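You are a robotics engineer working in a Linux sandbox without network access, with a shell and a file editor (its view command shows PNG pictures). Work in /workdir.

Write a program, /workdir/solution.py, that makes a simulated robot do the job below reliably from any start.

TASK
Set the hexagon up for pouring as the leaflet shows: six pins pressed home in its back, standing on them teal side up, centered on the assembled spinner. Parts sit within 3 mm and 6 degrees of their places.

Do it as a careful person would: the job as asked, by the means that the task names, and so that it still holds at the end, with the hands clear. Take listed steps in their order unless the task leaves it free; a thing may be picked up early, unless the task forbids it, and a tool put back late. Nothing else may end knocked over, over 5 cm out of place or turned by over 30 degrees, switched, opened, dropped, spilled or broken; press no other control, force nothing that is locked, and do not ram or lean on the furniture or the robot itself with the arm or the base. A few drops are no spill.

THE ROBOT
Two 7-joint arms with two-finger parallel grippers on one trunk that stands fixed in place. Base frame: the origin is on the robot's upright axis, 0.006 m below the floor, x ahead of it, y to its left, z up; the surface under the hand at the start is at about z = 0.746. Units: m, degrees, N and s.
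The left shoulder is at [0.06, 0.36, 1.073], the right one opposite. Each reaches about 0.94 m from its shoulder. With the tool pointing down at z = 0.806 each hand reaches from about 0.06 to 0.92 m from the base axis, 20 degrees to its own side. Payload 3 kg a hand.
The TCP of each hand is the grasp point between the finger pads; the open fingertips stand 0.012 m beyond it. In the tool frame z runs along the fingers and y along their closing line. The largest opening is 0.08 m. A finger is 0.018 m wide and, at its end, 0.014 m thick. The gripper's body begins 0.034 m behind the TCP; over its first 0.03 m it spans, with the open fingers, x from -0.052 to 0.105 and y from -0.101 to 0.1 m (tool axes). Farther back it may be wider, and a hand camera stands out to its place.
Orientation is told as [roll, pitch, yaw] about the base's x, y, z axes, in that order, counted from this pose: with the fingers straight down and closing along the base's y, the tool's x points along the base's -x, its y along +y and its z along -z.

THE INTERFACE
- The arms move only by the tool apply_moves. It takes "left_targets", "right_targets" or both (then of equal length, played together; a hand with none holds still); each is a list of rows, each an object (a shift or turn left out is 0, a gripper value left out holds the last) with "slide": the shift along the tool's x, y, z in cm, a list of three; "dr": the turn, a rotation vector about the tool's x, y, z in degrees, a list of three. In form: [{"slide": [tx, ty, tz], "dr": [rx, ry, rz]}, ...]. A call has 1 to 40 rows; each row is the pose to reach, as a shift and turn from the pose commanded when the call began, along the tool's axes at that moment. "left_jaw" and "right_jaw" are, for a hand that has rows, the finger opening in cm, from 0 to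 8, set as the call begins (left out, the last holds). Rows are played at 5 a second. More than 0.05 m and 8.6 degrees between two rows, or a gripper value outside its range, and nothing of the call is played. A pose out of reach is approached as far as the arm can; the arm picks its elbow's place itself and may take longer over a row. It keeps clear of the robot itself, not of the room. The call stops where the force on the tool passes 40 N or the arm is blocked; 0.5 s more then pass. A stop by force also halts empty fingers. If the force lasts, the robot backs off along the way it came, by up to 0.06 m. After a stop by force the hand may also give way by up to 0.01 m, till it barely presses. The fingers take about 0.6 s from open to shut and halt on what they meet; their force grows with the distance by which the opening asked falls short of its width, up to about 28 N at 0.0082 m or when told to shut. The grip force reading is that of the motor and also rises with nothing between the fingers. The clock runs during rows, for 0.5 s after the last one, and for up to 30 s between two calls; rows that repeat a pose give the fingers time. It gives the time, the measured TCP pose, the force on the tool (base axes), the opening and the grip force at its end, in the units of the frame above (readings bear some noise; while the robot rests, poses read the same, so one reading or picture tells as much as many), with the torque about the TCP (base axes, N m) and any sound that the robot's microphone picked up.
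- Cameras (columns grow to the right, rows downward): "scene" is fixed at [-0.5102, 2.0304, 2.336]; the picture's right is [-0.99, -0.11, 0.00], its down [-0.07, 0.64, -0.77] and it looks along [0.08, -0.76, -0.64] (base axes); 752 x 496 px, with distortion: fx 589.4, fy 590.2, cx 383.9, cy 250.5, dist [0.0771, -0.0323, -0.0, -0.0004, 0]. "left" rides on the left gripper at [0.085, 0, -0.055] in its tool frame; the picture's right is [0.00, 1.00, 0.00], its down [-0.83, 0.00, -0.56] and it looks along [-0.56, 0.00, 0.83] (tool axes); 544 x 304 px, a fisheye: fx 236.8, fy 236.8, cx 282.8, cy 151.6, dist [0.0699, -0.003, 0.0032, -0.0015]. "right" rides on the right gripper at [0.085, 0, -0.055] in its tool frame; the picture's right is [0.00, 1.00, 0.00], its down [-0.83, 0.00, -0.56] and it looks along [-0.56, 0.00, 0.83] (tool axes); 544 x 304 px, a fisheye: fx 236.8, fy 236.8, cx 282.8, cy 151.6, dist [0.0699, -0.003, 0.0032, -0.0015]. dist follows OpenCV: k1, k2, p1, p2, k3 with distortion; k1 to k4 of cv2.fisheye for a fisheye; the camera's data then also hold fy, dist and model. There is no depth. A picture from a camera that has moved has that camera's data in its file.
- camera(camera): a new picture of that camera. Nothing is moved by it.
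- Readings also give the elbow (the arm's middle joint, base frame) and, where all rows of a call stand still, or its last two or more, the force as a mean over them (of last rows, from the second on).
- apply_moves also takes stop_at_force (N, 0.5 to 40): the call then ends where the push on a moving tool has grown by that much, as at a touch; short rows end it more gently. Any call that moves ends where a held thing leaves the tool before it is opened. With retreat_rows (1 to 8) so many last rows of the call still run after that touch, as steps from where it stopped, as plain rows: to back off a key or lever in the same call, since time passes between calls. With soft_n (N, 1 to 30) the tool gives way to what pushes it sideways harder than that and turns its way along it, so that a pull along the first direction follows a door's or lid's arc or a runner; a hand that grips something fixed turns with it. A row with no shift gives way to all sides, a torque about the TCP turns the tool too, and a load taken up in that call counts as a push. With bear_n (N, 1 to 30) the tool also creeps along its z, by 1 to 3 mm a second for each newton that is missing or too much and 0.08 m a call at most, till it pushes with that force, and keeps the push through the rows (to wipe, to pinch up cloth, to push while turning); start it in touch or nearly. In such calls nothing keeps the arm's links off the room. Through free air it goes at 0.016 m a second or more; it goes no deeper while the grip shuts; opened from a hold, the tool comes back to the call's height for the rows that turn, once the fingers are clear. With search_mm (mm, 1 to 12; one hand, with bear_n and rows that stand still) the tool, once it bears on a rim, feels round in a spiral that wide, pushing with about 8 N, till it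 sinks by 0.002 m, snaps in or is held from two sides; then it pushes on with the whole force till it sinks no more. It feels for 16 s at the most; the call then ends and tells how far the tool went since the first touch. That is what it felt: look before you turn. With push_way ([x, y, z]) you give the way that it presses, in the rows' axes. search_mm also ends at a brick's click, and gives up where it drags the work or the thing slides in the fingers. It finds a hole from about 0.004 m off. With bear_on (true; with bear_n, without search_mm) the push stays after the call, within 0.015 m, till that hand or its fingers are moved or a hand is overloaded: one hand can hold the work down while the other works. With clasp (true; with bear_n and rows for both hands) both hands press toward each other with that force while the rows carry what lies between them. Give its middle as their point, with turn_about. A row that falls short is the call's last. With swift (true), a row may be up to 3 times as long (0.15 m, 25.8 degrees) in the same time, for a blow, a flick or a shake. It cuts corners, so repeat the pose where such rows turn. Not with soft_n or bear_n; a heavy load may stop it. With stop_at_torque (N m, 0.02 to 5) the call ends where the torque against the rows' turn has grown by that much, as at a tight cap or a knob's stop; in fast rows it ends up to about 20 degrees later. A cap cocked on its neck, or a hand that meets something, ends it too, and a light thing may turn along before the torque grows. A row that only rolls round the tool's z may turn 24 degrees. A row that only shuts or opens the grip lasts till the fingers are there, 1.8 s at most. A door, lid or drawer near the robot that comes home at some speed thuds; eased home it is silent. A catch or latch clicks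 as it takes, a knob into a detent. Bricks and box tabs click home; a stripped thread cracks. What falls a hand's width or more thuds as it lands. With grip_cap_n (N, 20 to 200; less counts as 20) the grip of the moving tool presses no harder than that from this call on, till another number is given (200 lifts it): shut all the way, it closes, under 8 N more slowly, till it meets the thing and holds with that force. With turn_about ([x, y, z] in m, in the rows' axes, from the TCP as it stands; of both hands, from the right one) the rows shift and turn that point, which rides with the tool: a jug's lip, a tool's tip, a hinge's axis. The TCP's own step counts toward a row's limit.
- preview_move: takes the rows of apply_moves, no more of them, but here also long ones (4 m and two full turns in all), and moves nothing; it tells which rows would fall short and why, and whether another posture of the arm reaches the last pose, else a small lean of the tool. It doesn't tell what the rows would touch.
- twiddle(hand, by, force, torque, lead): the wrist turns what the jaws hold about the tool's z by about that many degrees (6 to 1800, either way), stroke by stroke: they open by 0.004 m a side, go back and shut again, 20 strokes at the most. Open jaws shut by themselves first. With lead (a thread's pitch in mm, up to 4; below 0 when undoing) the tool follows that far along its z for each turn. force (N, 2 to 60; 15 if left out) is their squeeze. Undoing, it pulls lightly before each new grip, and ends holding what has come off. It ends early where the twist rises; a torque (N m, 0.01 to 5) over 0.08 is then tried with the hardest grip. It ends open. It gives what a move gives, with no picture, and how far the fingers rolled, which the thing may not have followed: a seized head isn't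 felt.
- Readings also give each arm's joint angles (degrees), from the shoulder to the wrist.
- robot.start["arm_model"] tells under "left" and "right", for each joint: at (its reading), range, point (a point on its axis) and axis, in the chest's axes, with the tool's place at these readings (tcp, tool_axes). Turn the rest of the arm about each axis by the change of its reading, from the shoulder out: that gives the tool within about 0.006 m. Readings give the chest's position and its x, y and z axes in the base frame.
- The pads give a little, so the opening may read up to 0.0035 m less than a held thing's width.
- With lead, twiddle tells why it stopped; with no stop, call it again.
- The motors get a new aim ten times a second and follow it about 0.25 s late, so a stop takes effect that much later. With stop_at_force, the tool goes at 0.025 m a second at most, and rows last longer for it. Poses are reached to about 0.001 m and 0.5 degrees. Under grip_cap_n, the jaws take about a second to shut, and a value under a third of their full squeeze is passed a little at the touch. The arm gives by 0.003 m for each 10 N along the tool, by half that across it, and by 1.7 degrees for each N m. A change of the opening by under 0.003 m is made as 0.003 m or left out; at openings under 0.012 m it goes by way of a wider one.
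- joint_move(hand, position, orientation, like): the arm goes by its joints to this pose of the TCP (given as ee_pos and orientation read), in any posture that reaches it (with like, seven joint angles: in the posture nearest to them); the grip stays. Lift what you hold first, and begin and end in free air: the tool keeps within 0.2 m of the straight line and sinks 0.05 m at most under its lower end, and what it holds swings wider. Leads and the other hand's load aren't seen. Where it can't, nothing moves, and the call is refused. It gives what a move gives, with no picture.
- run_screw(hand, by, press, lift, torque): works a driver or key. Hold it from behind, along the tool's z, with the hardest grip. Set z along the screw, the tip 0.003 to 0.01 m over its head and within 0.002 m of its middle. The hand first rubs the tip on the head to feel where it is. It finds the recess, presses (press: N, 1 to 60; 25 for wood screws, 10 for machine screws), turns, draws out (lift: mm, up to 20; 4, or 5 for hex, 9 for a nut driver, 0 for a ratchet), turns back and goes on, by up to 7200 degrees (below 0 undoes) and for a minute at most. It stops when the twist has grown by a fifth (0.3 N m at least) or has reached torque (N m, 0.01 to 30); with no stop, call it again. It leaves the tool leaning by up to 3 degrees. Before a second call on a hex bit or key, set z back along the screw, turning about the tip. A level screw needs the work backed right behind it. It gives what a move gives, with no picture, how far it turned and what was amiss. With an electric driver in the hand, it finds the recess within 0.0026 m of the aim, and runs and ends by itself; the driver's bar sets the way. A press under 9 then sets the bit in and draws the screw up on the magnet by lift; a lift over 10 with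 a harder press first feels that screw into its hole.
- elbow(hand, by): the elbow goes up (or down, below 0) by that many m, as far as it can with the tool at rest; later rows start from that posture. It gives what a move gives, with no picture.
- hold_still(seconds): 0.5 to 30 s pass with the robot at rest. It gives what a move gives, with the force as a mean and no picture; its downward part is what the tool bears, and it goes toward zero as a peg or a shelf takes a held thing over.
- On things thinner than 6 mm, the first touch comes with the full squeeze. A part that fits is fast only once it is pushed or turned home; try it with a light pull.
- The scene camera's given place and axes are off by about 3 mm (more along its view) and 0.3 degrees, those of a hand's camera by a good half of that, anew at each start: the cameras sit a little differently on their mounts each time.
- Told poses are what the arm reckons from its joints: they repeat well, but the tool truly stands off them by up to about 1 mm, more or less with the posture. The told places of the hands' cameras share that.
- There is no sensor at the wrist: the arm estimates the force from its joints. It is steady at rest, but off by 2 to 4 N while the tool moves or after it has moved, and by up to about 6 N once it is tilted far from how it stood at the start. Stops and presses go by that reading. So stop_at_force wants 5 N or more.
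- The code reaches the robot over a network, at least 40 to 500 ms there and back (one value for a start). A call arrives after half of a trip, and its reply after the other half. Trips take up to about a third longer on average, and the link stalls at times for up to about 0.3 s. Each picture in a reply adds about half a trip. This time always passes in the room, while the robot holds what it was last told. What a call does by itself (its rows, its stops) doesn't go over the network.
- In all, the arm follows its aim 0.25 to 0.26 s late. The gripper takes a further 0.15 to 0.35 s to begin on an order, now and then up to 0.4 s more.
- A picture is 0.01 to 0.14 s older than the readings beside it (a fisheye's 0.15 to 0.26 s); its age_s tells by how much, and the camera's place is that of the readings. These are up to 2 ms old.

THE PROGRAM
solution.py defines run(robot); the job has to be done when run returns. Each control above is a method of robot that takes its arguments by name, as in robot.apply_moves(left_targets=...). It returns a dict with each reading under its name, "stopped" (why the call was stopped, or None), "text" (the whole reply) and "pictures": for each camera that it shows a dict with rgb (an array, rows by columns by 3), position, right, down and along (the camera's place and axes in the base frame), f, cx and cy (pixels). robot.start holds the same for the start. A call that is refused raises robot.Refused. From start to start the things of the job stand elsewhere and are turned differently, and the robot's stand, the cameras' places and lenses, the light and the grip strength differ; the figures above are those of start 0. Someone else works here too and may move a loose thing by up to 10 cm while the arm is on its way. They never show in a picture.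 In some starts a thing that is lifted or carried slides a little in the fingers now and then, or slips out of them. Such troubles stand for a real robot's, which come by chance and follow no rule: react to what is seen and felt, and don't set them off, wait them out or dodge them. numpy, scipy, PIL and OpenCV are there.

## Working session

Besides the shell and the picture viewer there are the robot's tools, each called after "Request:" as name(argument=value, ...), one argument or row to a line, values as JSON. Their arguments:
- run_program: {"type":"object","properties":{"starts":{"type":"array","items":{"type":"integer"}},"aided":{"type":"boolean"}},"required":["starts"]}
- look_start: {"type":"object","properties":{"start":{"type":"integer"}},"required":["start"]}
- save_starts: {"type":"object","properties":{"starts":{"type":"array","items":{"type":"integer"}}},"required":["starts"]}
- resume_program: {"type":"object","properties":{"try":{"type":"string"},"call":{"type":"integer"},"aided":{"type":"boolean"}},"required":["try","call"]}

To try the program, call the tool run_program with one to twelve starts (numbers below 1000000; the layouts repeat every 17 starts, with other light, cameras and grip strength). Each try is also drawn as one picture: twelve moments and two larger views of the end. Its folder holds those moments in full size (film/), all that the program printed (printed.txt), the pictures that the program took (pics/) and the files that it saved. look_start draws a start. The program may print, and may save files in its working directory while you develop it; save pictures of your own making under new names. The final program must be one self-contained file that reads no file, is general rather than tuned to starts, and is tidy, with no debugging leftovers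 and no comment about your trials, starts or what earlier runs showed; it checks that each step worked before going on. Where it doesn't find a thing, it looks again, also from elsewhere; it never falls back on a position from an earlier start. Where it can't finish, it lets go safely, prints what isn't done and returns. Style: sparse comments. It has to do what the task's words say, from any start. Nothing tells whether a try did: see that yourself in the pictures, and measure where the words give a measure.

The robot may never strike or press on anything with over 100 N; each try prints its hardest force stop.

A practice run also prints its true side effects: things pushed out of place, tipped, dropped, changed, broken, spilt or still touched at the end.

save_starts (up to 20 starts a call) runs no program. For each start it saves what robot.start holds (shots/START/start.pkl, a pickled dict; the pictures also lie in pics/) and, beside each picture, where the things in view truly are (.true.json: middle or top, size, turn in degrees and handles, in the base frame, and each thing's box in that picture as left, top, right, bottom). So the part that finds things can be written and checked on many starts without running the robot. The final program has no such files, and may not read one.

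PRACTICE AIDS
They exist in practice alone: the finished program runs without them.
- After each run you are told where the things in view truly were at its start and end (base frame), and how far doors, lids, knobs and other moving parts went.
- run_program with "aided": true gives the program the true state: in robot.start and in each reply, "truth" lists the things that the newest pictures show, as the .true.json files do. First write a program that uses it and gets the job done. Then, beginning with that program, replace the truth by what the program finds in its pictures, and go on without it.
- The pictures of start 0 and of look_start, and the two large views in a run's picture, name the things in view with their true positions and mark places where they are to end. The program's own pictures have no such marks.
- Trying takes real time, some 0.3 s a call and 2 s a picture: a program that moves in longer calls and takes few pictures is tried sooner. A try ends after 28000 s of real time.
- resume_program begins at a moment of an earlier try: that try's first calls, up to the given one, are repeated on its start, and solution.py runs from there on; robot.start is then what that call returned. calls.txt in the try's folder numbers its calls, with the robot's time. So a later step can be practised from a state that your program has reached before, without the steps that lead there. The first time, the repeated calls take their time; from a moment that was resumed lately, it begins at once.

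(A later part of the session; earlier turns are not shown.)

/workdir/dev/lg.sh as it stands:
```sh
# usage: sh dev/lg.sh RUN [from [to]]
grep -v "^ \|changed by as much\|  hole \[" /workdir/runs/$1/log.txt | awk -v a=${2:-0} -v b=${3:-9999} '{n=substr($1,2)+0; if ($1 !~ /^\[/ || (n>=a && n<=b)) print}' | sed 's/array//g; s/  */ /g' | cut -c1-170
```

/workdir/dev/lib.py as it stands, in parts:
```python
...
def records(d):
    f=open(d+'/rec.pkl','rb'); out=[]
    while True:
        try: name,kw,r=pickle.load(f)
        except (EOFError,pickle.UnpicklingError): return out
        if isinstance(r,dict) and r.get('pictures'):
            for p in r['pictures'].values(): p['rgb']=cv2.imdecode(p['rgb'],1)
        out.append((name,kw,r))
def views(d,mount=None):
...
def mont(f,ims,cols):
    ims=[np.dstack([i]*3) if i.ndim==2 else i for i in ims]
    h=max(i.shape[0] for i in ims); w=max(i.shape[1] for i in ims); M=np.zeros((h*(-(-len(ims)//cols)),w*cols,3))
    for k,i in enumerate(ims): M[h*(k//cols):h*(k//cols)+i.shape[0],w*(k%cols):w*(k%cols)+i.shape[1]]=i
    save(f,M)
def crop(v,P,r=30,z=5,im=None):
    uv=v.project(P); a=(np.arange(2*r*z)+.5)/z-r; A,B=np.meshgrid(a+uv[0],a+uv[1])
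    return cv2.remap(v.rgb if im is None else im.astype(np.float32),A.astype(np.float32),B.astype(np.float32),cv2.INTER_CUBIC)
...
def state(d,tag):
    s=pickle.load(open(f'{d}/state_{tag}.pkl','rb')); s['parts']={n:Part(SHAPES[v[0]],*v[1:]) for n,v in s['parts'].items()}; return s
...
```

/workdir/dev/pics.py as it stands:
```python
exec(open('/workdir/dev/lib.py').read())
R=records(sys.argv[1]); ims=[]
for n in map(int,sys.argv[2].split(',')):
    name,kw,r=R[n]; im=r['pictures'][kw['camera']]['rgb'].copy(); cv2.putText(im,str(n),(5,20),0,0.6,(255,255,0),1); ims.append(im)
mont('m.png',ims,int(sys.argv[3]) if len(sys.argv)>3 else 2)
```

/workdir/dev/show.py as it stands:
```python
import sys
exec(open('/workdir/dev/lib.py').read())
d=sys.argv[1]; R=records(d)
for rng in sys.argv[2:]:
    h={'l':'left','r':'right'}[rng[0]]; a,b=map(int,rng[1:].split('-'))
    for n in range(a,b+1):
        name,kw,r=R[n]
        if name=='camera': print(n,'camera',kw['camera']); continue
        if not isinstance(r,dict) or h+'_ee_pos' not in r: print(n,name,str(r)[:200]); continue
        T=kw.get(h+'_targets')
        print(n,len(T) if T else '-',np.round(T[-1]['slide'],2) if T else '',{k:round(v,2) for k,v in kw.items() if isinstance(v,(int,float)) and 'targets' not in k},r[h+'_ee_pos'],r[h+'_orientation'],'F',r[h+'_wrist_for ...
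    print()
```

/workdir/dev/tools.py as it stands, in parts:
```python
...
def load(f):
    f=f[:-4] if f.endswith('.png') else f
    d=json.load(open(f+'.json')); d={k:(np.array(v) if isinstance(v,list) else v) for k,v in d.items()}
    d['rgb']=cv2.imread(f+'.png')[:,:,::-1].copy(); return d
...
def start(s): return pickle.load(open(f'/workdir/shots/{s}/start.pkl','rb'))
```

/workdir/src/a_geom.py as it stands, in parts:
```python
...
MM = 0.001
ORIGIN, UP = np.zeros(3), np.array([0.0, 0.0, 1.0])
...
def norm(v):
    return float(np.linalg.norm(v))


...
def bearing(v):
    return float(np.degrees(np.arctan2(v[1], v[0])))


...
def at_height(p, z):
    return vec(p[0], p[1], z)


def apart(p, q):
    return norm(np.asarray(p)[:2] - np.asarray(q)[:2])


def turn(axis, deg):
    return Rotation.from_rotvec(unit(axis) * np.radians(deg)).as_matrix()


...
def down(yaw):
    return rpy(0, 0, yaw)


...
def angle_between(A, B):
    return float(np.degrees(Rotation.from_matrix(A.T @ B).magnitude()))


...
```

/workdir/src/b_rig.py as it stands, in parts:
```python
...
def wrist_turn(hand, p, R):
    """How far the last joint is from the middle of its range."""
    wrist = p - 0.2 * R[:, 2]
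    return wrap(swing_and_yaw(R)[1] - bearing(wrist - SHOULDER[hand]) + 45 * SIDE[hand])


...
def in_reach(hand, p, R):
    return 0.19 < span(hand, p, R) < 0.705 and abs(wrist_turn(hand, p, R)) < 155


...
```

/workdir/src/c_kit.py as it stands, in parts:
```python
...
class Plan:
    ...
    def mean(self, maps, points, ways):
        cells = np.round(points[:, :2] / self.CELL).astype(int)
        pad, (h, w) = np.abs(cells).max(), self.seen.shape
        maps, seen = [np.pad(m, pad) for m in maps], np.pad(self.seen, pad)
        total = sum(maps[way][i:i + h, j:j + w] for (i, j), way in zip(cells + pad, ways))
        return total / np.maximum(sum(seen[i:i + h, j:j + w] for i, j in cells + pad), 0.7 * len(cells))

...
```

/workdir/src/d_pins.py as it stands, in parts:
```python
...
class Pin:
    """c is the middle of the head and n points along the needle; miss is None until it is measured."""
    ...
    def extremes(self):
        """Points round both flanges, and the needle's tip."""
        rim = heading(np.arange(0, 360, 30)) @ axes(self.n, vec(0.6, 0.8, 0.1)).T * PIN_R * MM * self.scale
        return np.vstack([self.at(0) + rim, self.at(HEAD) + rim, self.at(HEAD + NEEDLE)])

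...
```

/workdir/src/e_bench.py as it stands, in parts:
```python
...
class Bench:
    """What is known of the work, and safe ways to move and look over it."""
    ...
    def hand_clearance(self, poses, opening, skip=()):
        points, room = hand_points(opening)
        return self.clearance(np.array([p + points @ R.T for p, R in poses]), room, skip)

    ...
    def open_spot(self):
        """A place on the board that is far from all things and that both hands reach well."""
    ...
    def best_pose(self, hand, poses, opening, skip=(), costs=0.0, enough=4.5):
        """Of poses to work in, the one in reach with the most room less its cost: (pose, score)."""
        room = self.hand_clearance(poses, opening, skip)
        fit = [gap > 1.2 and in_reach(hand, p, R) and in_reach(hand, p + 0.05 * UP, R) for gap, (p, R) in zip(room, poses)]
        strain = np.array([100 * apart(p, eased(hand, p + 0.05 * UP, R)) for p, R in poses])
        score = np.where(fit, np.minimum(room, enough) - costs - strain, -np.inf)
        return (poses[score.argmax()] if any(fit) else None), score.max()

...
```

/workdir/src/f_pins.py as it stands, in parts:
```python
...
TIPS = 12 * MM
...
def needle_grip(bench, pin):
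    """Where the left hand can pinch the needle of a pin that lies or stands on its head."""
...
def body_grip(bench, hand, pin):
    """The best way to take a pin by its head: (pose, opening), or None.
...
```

```bash
cd /workdir && python3 dev/show.py runs/031_start54 l154-192 | cut -c1-170; python3 dev/pics.py runs/031_start54 168,169,182,183
```

```text
154 camera left
155 19 [3.55 1.59 3.08] {'left_jaw': 2.08} [0.3892, -0.2293, 0.7908] [-0.1, 0.1, -167.5] F [0.1, -0.1, -1.0] op 0.0212 0.0  
156 4 [0. 0. 2.] {} [0.3897, -0.2294, 0.7704] [-0.2, 0.0, -167.4] F [-0.1, 1.1, 0.7] op 0.0212 0.0  
157 2 [ 0.04 -0.   -0.01] {} [0.3896, -0.2292, 0.7706] [0.3, -0.1, -167.4] F [0.3, 0.9, 0.9] op 0.0212 0.1  
158 6 [0.  0.  1.6] {'stop_at_force': 8} [0.3901, -0.2293, 0.7546] [0.3, -0.1, -167.4] F [-0.1, -0.1, -0.6] op 0.0212 0.1  
159 5 [0. 0. 0.] {'left_jaw': 0.0} [0.3902, -0.2293, 0.7545] [0.3, -0.1, -167.4] F [0.0, -0.2, -0.6] op 0.0144 33.7  
160 4 [ 0.  0. -3.] {} [0.3904, -0.2294, 0.785] [0.3, -0.1, -167.4] F [0.1, 0.6, -1.0] op 0.0144 33.5  
161 10 [ 13.33 -21.03   0.13] {} [0.4731, 0.0058, 0.7819] [0.3, -0.1, -167.4] F [-0.3, 0.8, 0.8] op 0.0144 33.8  
162 7 [0. 0. 2.] {'stop_at_force': 6} [0.4732, 0.0054, 0.7629] [0.3, -0.1, -167.4] F [-0.2, 0.4, 1.4] op 0.0144 34.4  
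163 2 [-0.04 -0.03  0.03] {} [0.4732, 0.0054, 0.763] [0.3, -0.1, -167.4] F [0.0, 0.3, 1.5] op 0.0144 34.0  
164 4 [0. 0. 0.] {'left_jaw': 3.24} [0.4732, 0.0055, 0.7629] [0.3, -0.1, -167.4] F [-0.2, 0.3, 1.5] op 0.0324 0.1  
165 4 [-0.01  0.02 -4.  ] {} [0.4726, 0.0062, 0.8021] [0.3, -0.1, -167.3] F [1.0, 0.9, -0.5] op 0.0324 0.1  
166 24 [ 7.1   1.09 -0.82] {'left_jaw': 5.0} [0.5444, 0.0108, 0.8107] [0.0, 12.1, -39.5] F [-0.9, 0.8, 1.4] op 0.0504 0.1  
167 camera left
168 6 [-0. -8. -0.] {'left_jaw': 5.0} [0.4933, -0.0509, 0.811] [0.0, 12.1, -39.6] F [2.0, 1.2, -0.2] op 0.0504 0.1  
169 camera left
170 9 [4.1  3.98 2.2 ] {'left_jaw': 1.87} [0.4841, 0.008, 0.7978] [0.0, -0.3, -79.6] F [0.7, -0.4, 0.4] op 0.0184 0.1  
171 4 [-0. -0.  2.] {} [0.4845, 0.0081, 0.7772] [0.0, -0.2, -79.5] F [0.7, 1.2, 1.0] op 0.0184 0.2  
172 2 [-0.03  0.03 -0.11] {} [0.4845, 0.008, 0.7784] [0.0, -0.2, -79.5] F [1.1, 1.2, 0.0] op 0.0184 0.1  
173 6 [0.  0.  1.6] {'stop_at_force': 8} [0.4847, 0.008, 0.7627] [0.0, -0.2, -79.5] F [0.3, 0.1, 1.3] op 0.0184 0.0  
174 5 [0. 0. 0.] {'left_jaw': 0.0} [0.4848, 0.0081, 0.7628] [0.0, -0.2, -79.5] F [0.3, 0.1, 1.3] op 0.0122 33.9  
175 4 [ 0.  0. -3.] {} [0.4845, 0.0085, 0.7928] [0.0, -0.2, -79.5] F [0.1, -1.0, -1.4] op 0.0122 33.8  
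176 8 [-0.02  0.03  2.91] {'stop_at_force': 6} [0.485, 0.008, 0.7635] [0.0, -0.2, -79.5] F [-0.6, 1.6, 2.2] op 0.0122 34.1  
177 2 [ 0.02 -0.02 -0.03] {} [0.4852, 0.0081, 0.7637] [0.0, -0.2, -79.5] F [-0.5, 1.6, 2.1] op 0.0122 34.2  
178 4 [0. 0. 0.] {'left_jaw': 3.02} [0.4852, 0.0081, 0.7636] [0.0, -0.2, -79.5] F [-0.6, 1.6, 2.2] op 0.0302 0.1  
179 4 [-0.01  0.   -4.  ] {} [0.4843, 0.0084, 0.8043] [0.0, -0.2, -79.5] F [0.5, 0.3, -0.5] op 0.0302 0.1  
180 11 [-0.87  5.93 -0.75] {'left_jaw': 5.0} [0.5447, 0.0098, 0.8118] [0.0, 12.5, -39.7] F [-0.2, 0.4, -0.4] op 0.0504 0.0  
181 camera left
182 6 [-0. -8. -0.] {'left_jaw': 5.0} [0.4932, -0.0507, 0.8116] [0.0, 12.5, -39.7] F [1.2, 1.0, 0.9] op 0.0504 0.0  
183 camera left
184 9 [4.1  3.99 2.2 ] {'left_jaw': 1.87} [0.485, 0.0078, 0.7989] [0.0, 0.0, -79.3] F [1.0, -0.4, 0.4] op 0.0184 0.1  
185 4 [0. 0. 2.] {} [0.4847, 0.0077, 0.7791] [0.0, 0.0, -79.2] F [0.6, 0.3, 1.8] op 0.0184 0.2  
186 2 [0.02 0.02 0.08] {} [0.4847, 0.0077, 0.7781] [0.0, 0.0, -79.2] F [0.8, -0.3, 2.2] op 0.0184 0.1  
187 6 [0.  0.  1.6] {'stop_at_force': 8} [0.4847, 0.0078, 0.762] [0.0, 0.0, -79.2] F [-0.2, 1.1, 2.6] op 0.0184 0.1  
188 5 [0. 0. 0.] {'left_jaw': 0.0} [0.4848, 0.0078, 0.762] [0.0, 0.0, -79.2] F [-0.2, 1.2, 2.8] op 0.0122 34.1  
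189 4 [ 0.  0. -3.] {} [0.4844, 0.0081, 0.7924] [0.0, 0.0, -79.2] F [0.0, 0.3, -1.8] op 0.0122 34.4  
190 8 [-0.02  0.03  2.91] {'stop_at_force': 6} [0.4854, 0.0079, 0.763] [0.0, 0.0, -79.2] F [0.9, 1.4, 1.8] op 0.0122 33.9  
191 2 [0.01 0.02 0.02] {} [0.4855, 0.008, 0.7631] [0.0, 0.0, -79.2] F [1.0, 1.4, 1.8] op 0.0122 33.8  
192 4 [0. 0. 0.] {'left_jaw': 3.02} [0.4855, 0.008, 0.7631] [0.0, 0.0, -79.2] F [0.9, 1.4, 1.8] op 0.0302 0.1  
Traceback (most recent call last):
  File "/workdir/dev/pics.py", line 4, in <module>
    name,kw,r=R[n]; im=r['pictures'][kw['camera']]['rgb'].copy(); cv2.putText(im,str(n),(5,20),0,0.6,(255,255,0),1); ims.append(im)
                                     ~~^^^^^^^^^^
KeyError: 'camera'
```

View /workdir/m.png

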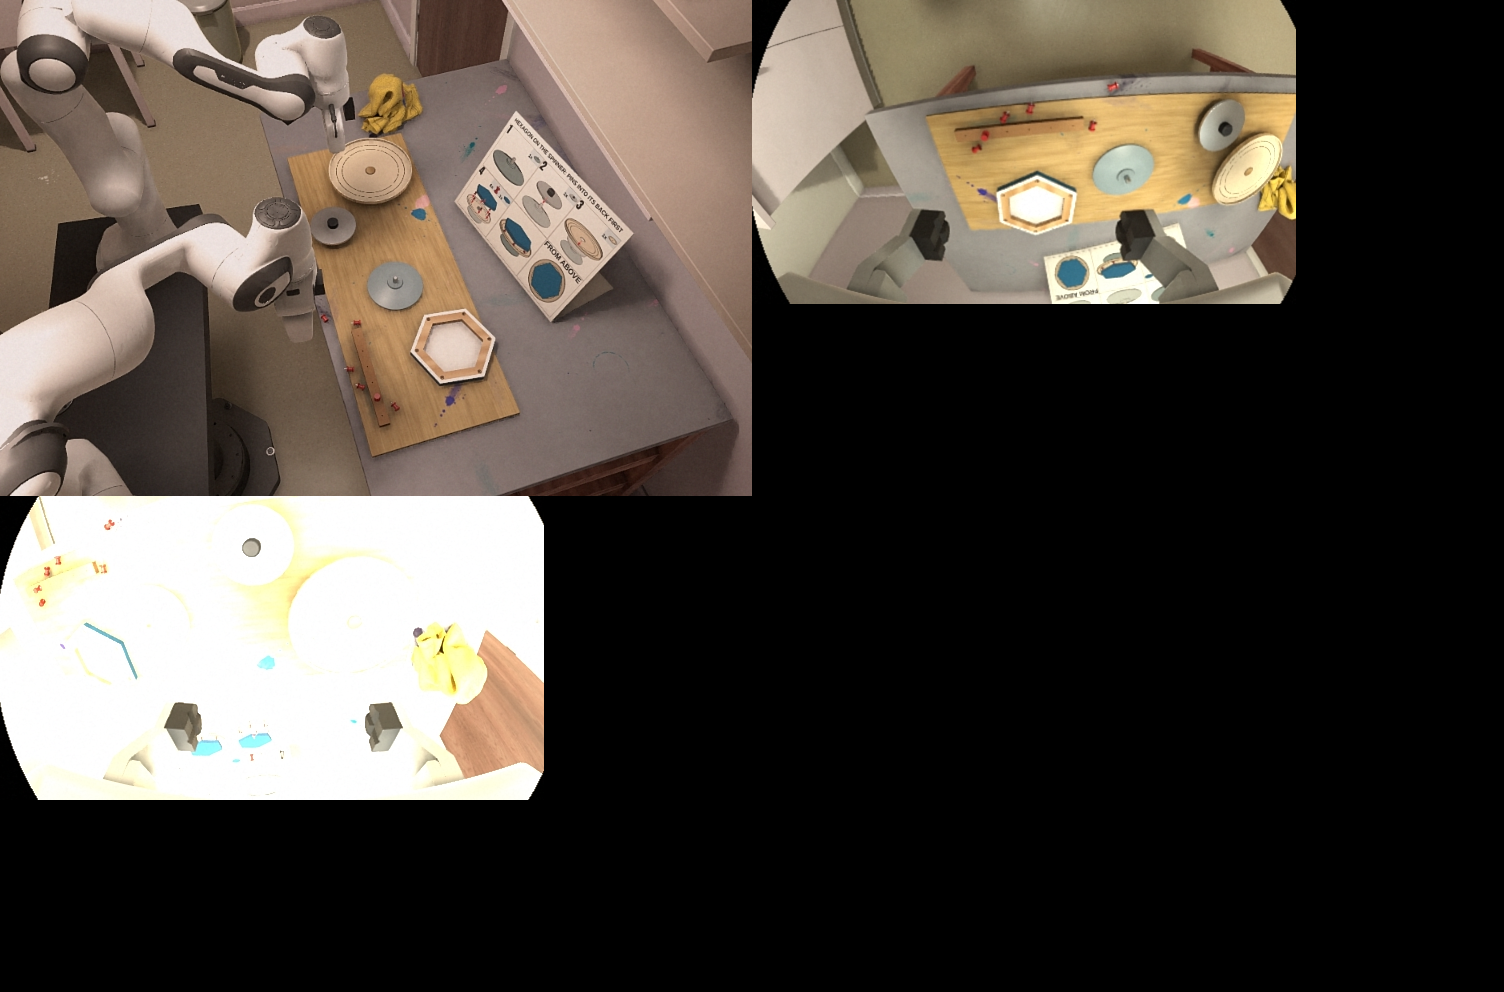

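```bash
cd /workdir && cat >> dev/lib.py <<'E'
def offline(d,tag):
    class Rb: start=records(d)[0][2]; Refused=KeyError
    b=Bench(Rb); s=state(d,tag); b.rig.mount=s.pop('mount'); s['pins']=[Pin(*p) for p in s['pins']]; b.__dict__.update(s); return b
E
ls runs/031_start54/*.pkl; cat > dev/x4.py <<'E'
exec(open('/workdir/dev/lib.py').read())
d='runs/031_start54'; tag=[f for f in os.listdir(d) if 'trouble' in f][0][6:-4]
bench=offline(d,tag)
for p in bench.pins: print(p.c,p.n,p.miss)
pin=Pin([0.4849, 0.0079, 0.7554],[ 0.18 , -0.9837, 0. ],bench.scale); bench.pins=[p for p in bench.pins if apart(p.c,pin.c)>0.02]
hand='left'
print(needle_grip(bench,pin)); (p,R),opening=body_grip(bench,hand,pin)
spot=bench.open_spot(); print(spot,p,opening)
rise = max(bench.top + 0.8 * MM - pin.extremes()[:, 2].min(), bench.top + 1.6 * MM + TIPS - p[2])
spins = [turn(UP, a) for a in range(0, 360, 15)]
poses = [(at_height(spot, pin.c[2] + rise) + S @ (p - pin.c), S @ R) for S in spins]
costs = [0.02 * max(60.0, abs(wrist_turn("left", spot, down(bearing(-S @ pin.n))))) + 0.003 * angle_between(S, spins[0]) for S in spins]
print(np.array(costs)); print(bench.hand_clearance(poses,opening)); print([in_reach(hand,*q) for q in poses]); print(bench.best_pose(hand,poses,opening,costs=np.array(costs)))
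E
python3 dev/x4.py; python3 dev/pics.py runs/031_start54 152,154,167,169
```

```text
runs/031_start54/rec.pkl
runs/031_start54/state_survey.pkl
runs/031_start54/state_trouble514.pkl
[0.485 0.008 0.756] [0. 0. 1.] None
[0.433 0.124 0.758] [0. 0. 1.] None
[ 0.435 -0.102  0.768] [-0. -0. -1.] 0.020020565810724603
[ 0.398 -0.077  0.755] [0.902 0.432 0.   ] 0.02254181417007242
[ 0.441 -0.07   0.758] [0. 0. 1.] None
None
[0.485 0.008 0.749] [0.485 0.008 0.762] 0.018707050591992565
[3.5   3.245 2.99  2.735 2.48  2.225 1.97  1.715 1.56  1.605 1.65  1.695 1.74  1.695 1.65  1.605 1.66  1.915 2.17  2.425 2.68  2.935 3.19  3.445]
[7.503 7.502 7.497 7.494 7.491 7.49  7.491 7.491 7.49  7.491 7.494 7.498 7.503 7.502 7.497 7.494 7.491 7.49  7.491 7.491 7.49  7.491 7.494 7.498]
[True, True, True, True, True, True, True, True, True, True, False, False, False, False, True, True, True, True, True, True, True, True, True, True]
((array([0.485, 0.008, 0.763]), array([[-0.762, -0.648,  0.   ],
       [-0.648,  0.762,  0.   ],
       [ 0.   ,  0.   , -1.   ]])), np.float64(2.94000000000036))
```

View /workdir/m.png

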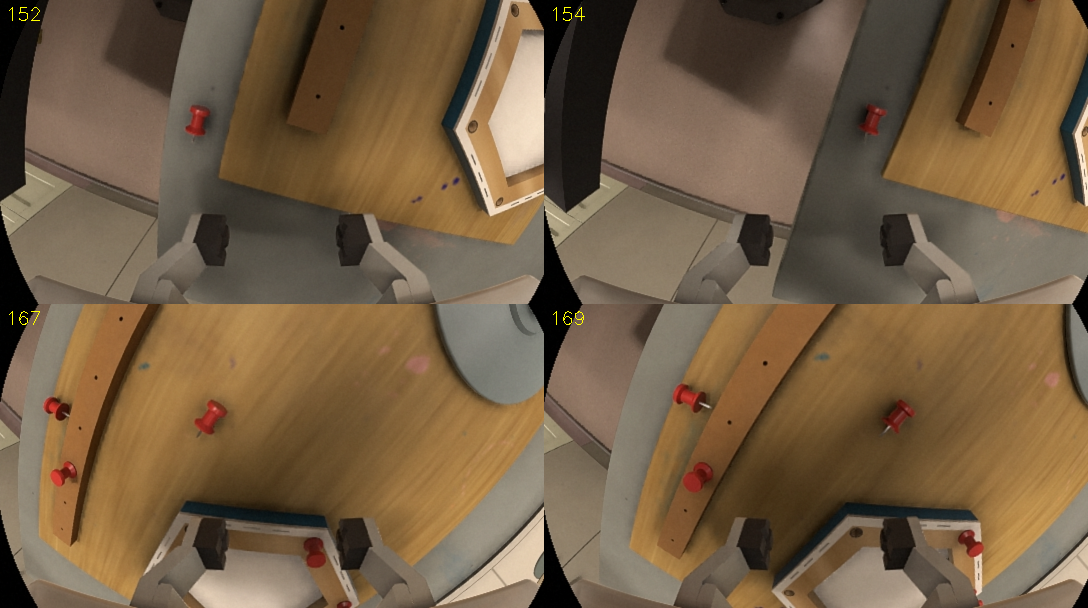

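```bash
cd /workdir && for s in 50 59; do sh dev/lg.sh 031_start$s | grep -B22 -A6 "TROUBLE the pin" | cut -c1-150; echo; done; python3 dev/show.py runs/031_start44 l264-269 | cut -c1-220
```

```text
[53 110s] examined left [ 0.4861 -0.0856 0.7557] (([ 0.484 , -0.0868, 0.7535]), ([-0.5939, 0.8045, 0. ]), 0.01)
[58 118s] gripped left 0.0003
[65 132s] handover [ 1.7 -1.1 1.5] [-0.01 -0.01 1. ] 0.25
[69 139s] gripped right 0.0119
[76 159s] hover [-0.2 -0.8 -0.3] [-0.04 0.04 1. ] 0.0 hex [-0.1 -0.3 0.1] 1.0
[79 163s] short 2.9 [-2.2 -1.3 4.7]
[87 171s] push 10.5 -1.6 [-6. -3.2 15.1] 1
[98 194s] examined left [ 0.4458 -0.1543 0.7557] (([ 0.4537, -0.1452, 0.7662]), ([-0., -0., -1.]), 0.01)
[103 206s] examined right [ 0.4537 -0.1452 0.7662] (([ 0.4536, -0.146 , 0.7662]), ([-0., -0., -1.]), 0.01)
[108 215s] gripped right 0.0109
[111 219s] hover [-0.3 0.4 1.3] [-0.02 -0.05 1. ] 0.0 hex [ 2.6 1.1 -0.3] 1.0
[114 223s] short 10.5 [-0.8 -1.6 0.2]
[119 232s] refind hexagon [ 0. 0. -0.1] 0.0 0.99
[121 235s] hover [ 1.4 -1.1 3.6] [ 0.03 -0.11 0.99] 0.01 hex [-0.1 0.3 0. ] 1.0
[123 236s] hover [-0.8 -1.5 0.4] [ 0.06 -0.09 0.99] 0.01 hex [0.3 0.2 0.2] 1.0
[126 240s] short 6.5 [ 0.2 -0.4 1.9]
[131 246s] push 6.0 7.8 [ 1. 0.3 23.8] 0
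[136 255s] refind hexagon [-1.6 -1.4 -0.3] 0.0 0.97
[138 258s] hover [-0.9 -1.4 -1.4] [ 0.04 -0.12 0.99] 0.01 hex [ 0.2 -0.3 0.2] 1.0
[141 262s] short 4.0 [-0.5 -0.2 5.3]
[147 268s] push 7.5 6.5 [-0.7 0.2 23.4] 0
[152 278s] refind hexagon [-2. -0.8 -0.1] 0.0 0.98
[152 278s] TROUBLE the pin did not go into its hole
[160 291s] CHECKPOINT trouble160
[164 299s] refind hexagon [ 0.1 -0.2 -0. ] 0.0 0.99
[170 314s] examined left [ 0.549 -0.1909 0.7557] (([ 0.5491, -0.1929, 0.7536]), ([0.5411, 0.841 , 0. ]), 0.01)
[175 323s] gripped left 0.0003
[182 337s] handover [1.3 1.2 2.4] [-0.01 -0. 1. ] 0.24
[186 343s] gripped right 0.0112

[110 206s] gripped right 0.0115
[122 232s] examined left [0.612 0.0041 0.7447] (([0.6154, 0.0041, 0.7446]), ([0.9698, 0.2438, 0. ]), 0.01)
[126 243s] gripped left 0.0003
[133 258s] handover [-0.7 -0.1 1.6] [-0.01 0.01 1. ] 0.24
[137 264s] gripped right 0.0121
[144 282s] hover [-1.1 -0.2 -0.3] [-0.01 -0.06 1. ] 0.01 hex [ 1.8 0.1 -0.3] 0.99
[147 286s] short 2.5 [-1.9 0.3 7.9]
[153 293s] push 7.5 -2.1 [-3.9 -1.6 15.5] 1
[161 303s] examined right [ 0.3906 -0.3453 0.7467] (([ 0.3909, -0.3468, 0.7445]), ([-0.1287, -0.9917, 0. ]), 0.06)
[166 311s] gripped right 0.0148
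[179 347s] examined left [0.612 0.0041 0.7447] (([0.6108, 0.0046, 0.7446]), ([-0.7523, 0.6589, 0. ]), 0.02)
[184 354s] gripped left 0.0003
[191 368s] handover [ 0.6 -0.4 0.7] [0. 0.01 1. ] 0.25
[195 374s] gripped right 0.0123
[202 393s] hover [-1.2 -0.3 1.2] [ 0.02 -0.01 1. ] 0.01 hex [0.8 0.4 0.1] 0.92
[205 397s] short 2.1 [-1.6 -1.1 0.6]
[209 402s] push 4.5 0.3 [-5. 0.9 14.3] 1
[219 419s] examined left [ 0.353 -0.1685 0.7467] None
[224 429s] examined right [ 0.4231 -0.4841 0.7467] (([ 0.4221, -0.4862, 0.7445]), ([-0.851 , 0.5251, 0. ]), 0.01)
[229 438s] gripped right 0.0126
[242 463s] examined left [0.612 0.0041 0.7447] (([0.6112, 0.0038, 0.7446]), ([-0.8653, 0.5012, 0. ]), 0.02)
[247 471s] gripped left 0.0
[255 486s] TROUBLE the pin is not in the left hand
[266 511s] CHECKPOINT trouble266
[270 518s] refind hexagon [-0.7 0.4 -0.6] 0.0 0.98
[275 527s] examined left [ 0.4284 -0.0146 0.7467] (([ 0.4288, -0.014 , 0.7446]), ([-0.0287, -0.9996, 0. ]), 0.03)
[280 536s] gripped left 0.0124
[290 556s] examined left [0.612 0.0041 0.7447] (([0.6126, 0.0042, 0.7446]), ([-0.9616, 0.2745, 0. ]), 0.02)
[295 565s] gripped left 0.0003

264 camera left
265 10 [5.37 2.75 2.42] {'left_jaw': 1.2} [0.5995, -0.0311, 0.8054] [0.4, 0.1, -82.6] F [-1.0, 2.0, -0.1] op 0.0124 0.0  
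266 4 [0. 0. 2.] {} [0.6002, -0.0306, 0.7854] [0.4, 0.1, -82.7] F [-0.6, 0.8, -0.1] op 0.0124 0.1  
267 2 [-0.04 -0.14 -0.03] {} [0.5986, -0.0309, 0.7854] [0.0, 0.2, -82.7] F [-0.2, 0.2, -0.2] op 0.0124 0.0  
268 6 [0.  0.  1.6] {'stop_at_force': 8} [0.5986, -0.0313, 0.7798] [-0.1, 0.2, -82.7] F [-0.5, 1.2, 0.9] op 0.0124 0.3 stopped in row 4 (left hand): the force on the tool changed by as much as was asked; the c 
269 2 [0. 0. 0.] {} [0.5987, -0.0313, 0.7799] [0.0, 0.2, -82.7] F [-0.1, 1.3, 0.4] op 0.0124 0.1  
```

```bash
cd /workdir && python3 dev/show.py runs/031_start50 r104-148 | cut -c1-190; cat > dev/x5.py <<'E'
exec(open('/workdir/dev/lib.py').read())
d='runs/031_start50'; s=state(d,'survey'); V=views(d,s['mount']); ims=[]
for v in V:
    if v.n in (76,111,121,123,138):
        p,R=v.tool; T=min([t for t in v.truth if t['name'].endswith('pin')],key=lambda t:norm(np.array(t['centre'])-p)); print(v.n,(np.array(T['centre'])-p)@R/MM,T['tilt'],T['size'],v.opening)
        ims.append(crop(v,p+0.01*R[:,2],50,4))
mont('m.png',ims,3)
E
python3 dev/x5.py
```

```text
104 10 [4.19 3.93 1.81] {'right_jaw': 2.2} [0.453, -0.1457, 0.8141] [0.3, -0.1, 73.6] F [0.2, -0.5, 0.1] op 0.022 0.1  
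105 4 [0. 0. 2.] {} [0.4532, -0.1455, 0.7938] [0.4, 0.0, 73.5] F [0.0, -0.6, 0.3] op 0.022 0.0  
106 2 [ 0.04 -0.06  0.11] {} [0.4543, -0.1463, 0.7929] [0.0, -0.3, 73.5] F [0.8, -1.4, 0.5] op 0.022 0.0  
107 7 [0. 0. 2.] {'stop_at_force': 8} [0.4541, -0.1461, 0.7724] [0.0, -0.3, 73.5] F [-1.8, -0.9, -0.2] op 0.022 0.0  
108 5 [0. 0. 0.] {'right_jaw': 0.0} [0.4541, -0.1461, 0.7724] [0.0, -0.3, 73.5] F [-1.6, -0.9, -0.1] op 0.0109 40.2  
109 5 [ 0.  0. -3.] {} [0.4541, -0.1464, 0.8025] [0.0, -0.3, 73.5] F [0.6, -1.7, -0.5] op 0.0109 39.7  
110 9 [-20.78  -8.82  -0.27] {} [0.598, 0.0274, 0.8055] [-0.2, -0.2, 80.8] F [0.2, -1.8, -1.1] op 0.0109 39.7  
111 camera right
112 5 [-0.15 -0.24  1.73] {} [0.6002, 0.0291, 0.7905] [-0.2, -0.2, 80.8] F [-0.3, -1.3, 2.7] op 0.0112 39.9  
113 2 [-0.02  0.05  0.24] {} [0.6015, 0.0301, 0.7903] [0.0, -0.1, 80.8] F [-1.0, -1.3, 5.6] op 0.0112 39.8  
114 4 [0.   0.   0.79] {'stop_at_force': 8} [0.6012, 0.0296, 0.7905] [0.2, 0.0, 80.8] F [-0.8, -1.6, 0.2] op 0.0112 39.5 stopped in row 3 (right hand): the force on the tool changed by as mu
115 4 [ 0.05  0.15 -1.46] {} [0.5988, 0.029, 0.8045] [0.2, 0.0, 80.8] F [1.2, 0.9, -2.7] op 0.0112 39.6  
116 17 [  7.3   -5.74 -10.18] {} [0.6435, -0.0522, 0.907] [-0.2, 10.1, -6.2] F [1.4, -1.9, -0.2] op 0.0112 40.1  
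117 camera right
118 15 [1.34 1.94 0.24] {} [0.6326, -0.0311, 0.907] [-0.4, 10.4, 63.5] F [1.4, -1.3, 0.0] op 0.0112 39.8  
119 camera right
120 7 [-5.69  5.69  9.33] {} [0.5982, 0.0287, 0.8043] [-0.2, 0.0, 80.6] F [-1.5, -1.1, 0.5] op 0.0112 40.3  
121 camera right
122 3 [-0.11 -0.   -0.36] {} [0.599, 0.0299, 0.8081] [0.0, -1.3, 80.6] F [-0.5, -0.4, -0.2] op 0.0112 40.1  
123 camera right
124 5 [ 0.02 -0.02  1.68] {} [0.5991, 0.0302, 0.7915] [0.0, -1.3, 80.6] F [0.5, 1.2, 1.3] op 0.0112 39.8  
125 2 [-0.06 -0.1  -0.02] {} [0.6001, 0.0306, 0.7915] [0.0, -1.3, 81.1] F [0.3, 0.0, -0.5] op 0.0112 39.6  
126 4 [ 0.02 -0.    0.79] {'stop_at_force': 8} [0.6004, 0.0309, 0.7903] [0.0, -1.3, 81.1] F [0.2, -0.4, 1.9] op 0.0112 39.7 stopped in row 3 (right hand): the force on the tool changed by as
127 7 [0.05 0.02 0.95] {} [0.6019, 0.0318, 0.79] [-0.4, -1.6, 81.1] F [-0.9, -0.6, 17.3] op 0.0112 40.2  
128 2 [0.   0.   0.15] {} [0.6014, 0.032, 0.7893] [-0.5, -1.7, 81.1] F [-2.6, -0.2, 18.8] op 0.0109 39.5  
129 2 [0.   0.   0.15] {} [0.6025, 0.0329, 0.7888] [-0.7, -1.9, 81.1] F [0.1, -0.5, 20.1] op 0.0109 40.2  
130 2 [0.   0.   0.15] {} [0.6028, 0.0334, 0.7886] [-0.7, -1.9, 81.1] F [0.9, -0.1, 22.1] op 0.0109 39.7  
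131 2 [ 0.   -0.    0.15] {} [0.6031, 0.0331, 0.7886] [-0.8, -2.0, 81.1] F [1.0, 0.3, 23.8] op 0.0109 40.7  
132 7 [-0.08  0.   -3.39] {} [0.6002, 0.0303, 0.8084] [0.1, -1.9, 80.6] F [-0.1, -0.1, 0.4] op 0.0109 39.9  
133 17 [  7.15  -5.76 -10.01] {} [0.6443, -0.0529, 0.9061] [0.3, 10.3, -6.3] F [-0.4, 0.0, -1.4] op 0.0109 40.1  
134 camera right
135 15 [1.34 1.94 0.24] {} [0.6333, -0.0313, 0.9059] [0.1, 9.9, 63.4] F [0.8, -0.5, -1.0] op 0.0109 40.4  
136 camera right
137 8 [-5.5   5.87  9.01] {} [0.5975, 0.0293, 0.8082] [-0.2, -1.8, 80.4] F [-1.0, -1.1, -0.5] op 0.0109 39.7  
138 camera right
139 5 [ 0.07 -0.03  1.68] {} [0.5976, 0.0287, 0.7913] [-0.2, -1.8, 80.4] F [-0.8, -1.6, -1.2] op 0.0109 39.9  
140 2 [-0.02 -0.06 -0.03] {} [0.5986, 0.0292, 0.7911] [0.3, -1.5, 80.9] F [0.4, -0.8, 0.6] op 0.0109 39.4  
141 4 [0.02 0.   0.79] {'stop_at_force': 8} [0.5994, 0.0293, 0.7875] [0.1, -1.6, 81.0] F [-0.5, -0.2, 5.3] op 0.0109 40.3  
142 4 [ 0.01 -0.    0.3 ] {} [0.6001, 0.0298, 0.7874] [0.0, -1.8, 81.0] F [-0.8, 0.3, 10.1] op 0.0109 39.7  
143 2 [ 0.   -0.    0.15] {} [0.6004, 0.0306, 0.787] [-0.2, -1.8, 81.0] F [-0.3, -0.7, 13.4] op 0.0109 40.4  
144 2 [ 0.   -0.    0.15] {} [0.6009, 0.031, 0.787] [-0.2, -1.9, 81.0] F [-0.9, -0.1, 15.1] op 0.0109 40.1  
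145 2 [ 0.   -0.    0.15] {} [0.6011, 0.0311, 0.7871] [-0.4, -1.9, 81.0] F [-0.5, -0.2, 18.4] op 0.0109 39.8  
146 2 [ 0.   -0.    0.15] {} [0.6016, 0.0316, 0.787] [-0.4, -2.0, 81.0] F [-0.6, -0.4, 20.0] op 0.0109 40.0  
147 2 [ 0.   -0.    0.15] {} [0.6022, 0.0315, 0.7872] [-0.5, -2.1, 81.0] F [-0.7, 0.2, 23.4] op 0.0109 40.2  
148 7 [-0.09  0.   -3.54] {} [0.5985, 0.0292, 0.8086] [0.3, -1.5, 80.9] F [-0.3, -0.6, -1.7] op 0.0109 39.8  

76 [-0.625  1.02   9.105] 1 [0.013, 0.013, 0.024] 0.0119
111 [-1.539  0.296 11.504] 1 [0.013, 0.013, 0.024] 0.0109
121 [-1.577 -1.51  15.305] 10 [0.013, 0.013, 0.024] 0.0112
123 [-0.906 -0.807 15.124] 9 [0.013, 0.013, 0.024] 0.0112
138 [-0.557 -1.32  12.228] 11 [0.013, 0.013, 0.024] 0.0109
```

View /workdir/m.png

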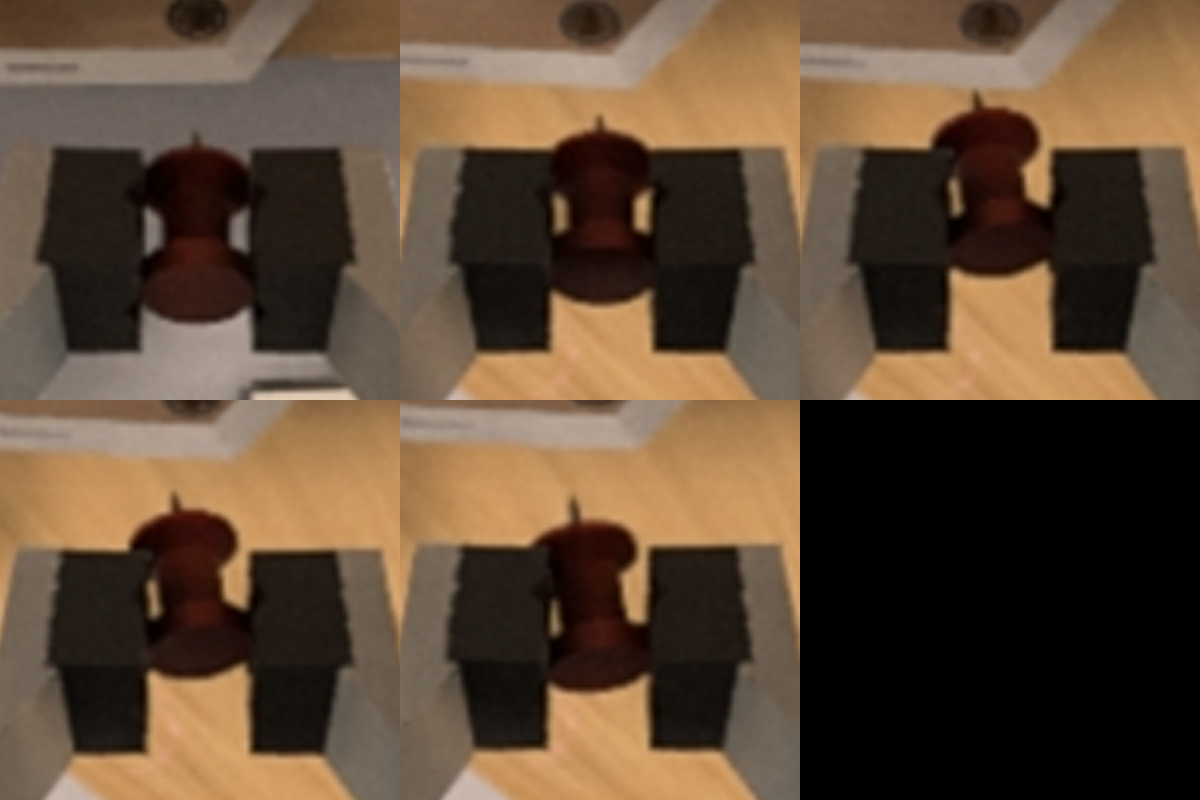

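Request:
save_starts(
  starts=[47,200,201,202,203,204,205,206,207,208,209,210,211,212,213,214,215,216,217,218],
)

```text
shots/47: start.pkl, pics/000_scene.true.json, pics/000_right.true.json, pics/000_left.true.json
shots/200: start.pkl, pics/000_scene.true.json, pics/000_right.true.json, pics/000_left.true.json
shots/201: start.pkl, pics/000_scene.true.json, pics/000_right.true.json, pics/000_left.true.json
shots/202: start.pkl, pics/000_scene.true.json, pics/000_right.true.json, pics/000_left.true.json
shots/203: start.pkl, pics/000_scene.true.json, pics/000_right.true.json, pics/000_left.true.json
shots/204: start.pkl, pics/000_scene.true.json, pics/000_right.true.json, pics/000_left.true.json
shots/205: start.pkl, pics/000_scene.true.json, pics/000_right.true.json, pics/000_left.true.json
shots/206: start.pkl, pics/000_scene.true.json, pics/000_right.true.json, pics/000_left.true.json
shots/207: start.pkl, pics/000_scene.true.json, pics/000_right.true.json, pics/000_left.true.json
shots/208: start.pkl, pics/000_scene.true.json, pics/000_right.true.json, pics/000_left.true.json
shots/209: start.pkl, pics/000_scene.true.json, pics/000_right.true.json, pics/000_left.true.json
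shots/210: start.pkl, pics/000_scene.true.json, pics/000_right.true.json, pics/000_left.true.json
shots/211: start.pkl, pics/000_scene.true.json, pics/000_right.true.json, pics/000_left.true.json
shots/212: start.pkl, pics/000_scene.true.json, pics/000_right.true.json, pics/000_left.true.json
shots/213: start.pkl, pics/000_scene.true.json, pics/000_right.true.json, pics/000_left.true.json
shots/214: start.pkl, pics/000_scene.true.json, pics/000_right.true.json, pics/000_left.true.json
shots/215: start.pkl, pics/000_scene.true.json, pics/000_right.true.json, pics/000_left.true.json
shots/216: start.pkl, pics/000_scene.true.json, pics/000_right.true.json, pics/000_left.true.json
shots/217: start.pkl, pics/000_scene.true.json, pics/000_right.true.json, pics/000_left.true.json
shots/218: start.pkl, pics/000_scene.true.json, pics/000_right.true.json, pics/000_left.true.json
```

```bash
cd /workdir && cat > dev/x3.py <<'E'
import pickle,glob,numpy as np
n=0
for d in sorted(glob.glob('shots/*'),key=lambda d:int(d.split('/')[1])):
    s=pickle.load(open(d+'/start.pkl','rb')); n+=1
    if any(not 85<p['rgb'].mean()<160 for p in s['pictures'].values()) or d.endswith('/47'):
        print(d.split('/')[1],' '.join('%s %d/%d'%(c[0],p['rgb'].mean(),100*(p['rgb'].max(2)>250).mean()) for c,p in s['pictures'].items()))
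print(n)
E
python3 dev/x3.py
```

```text
3 s 117/2 r 133/5 l 165/14
6 s 123/1 r 141/0 l 165/11
10 s 97/0 r 169/19 l 126/0
47 s 115/0 r 140/4 l 238/88
81 s 128/7 r 129/2 l 164/11
205 s 124/5 r 129/0 l 163/15
210 s 97/0 r 82/0 l 112/0
57
```

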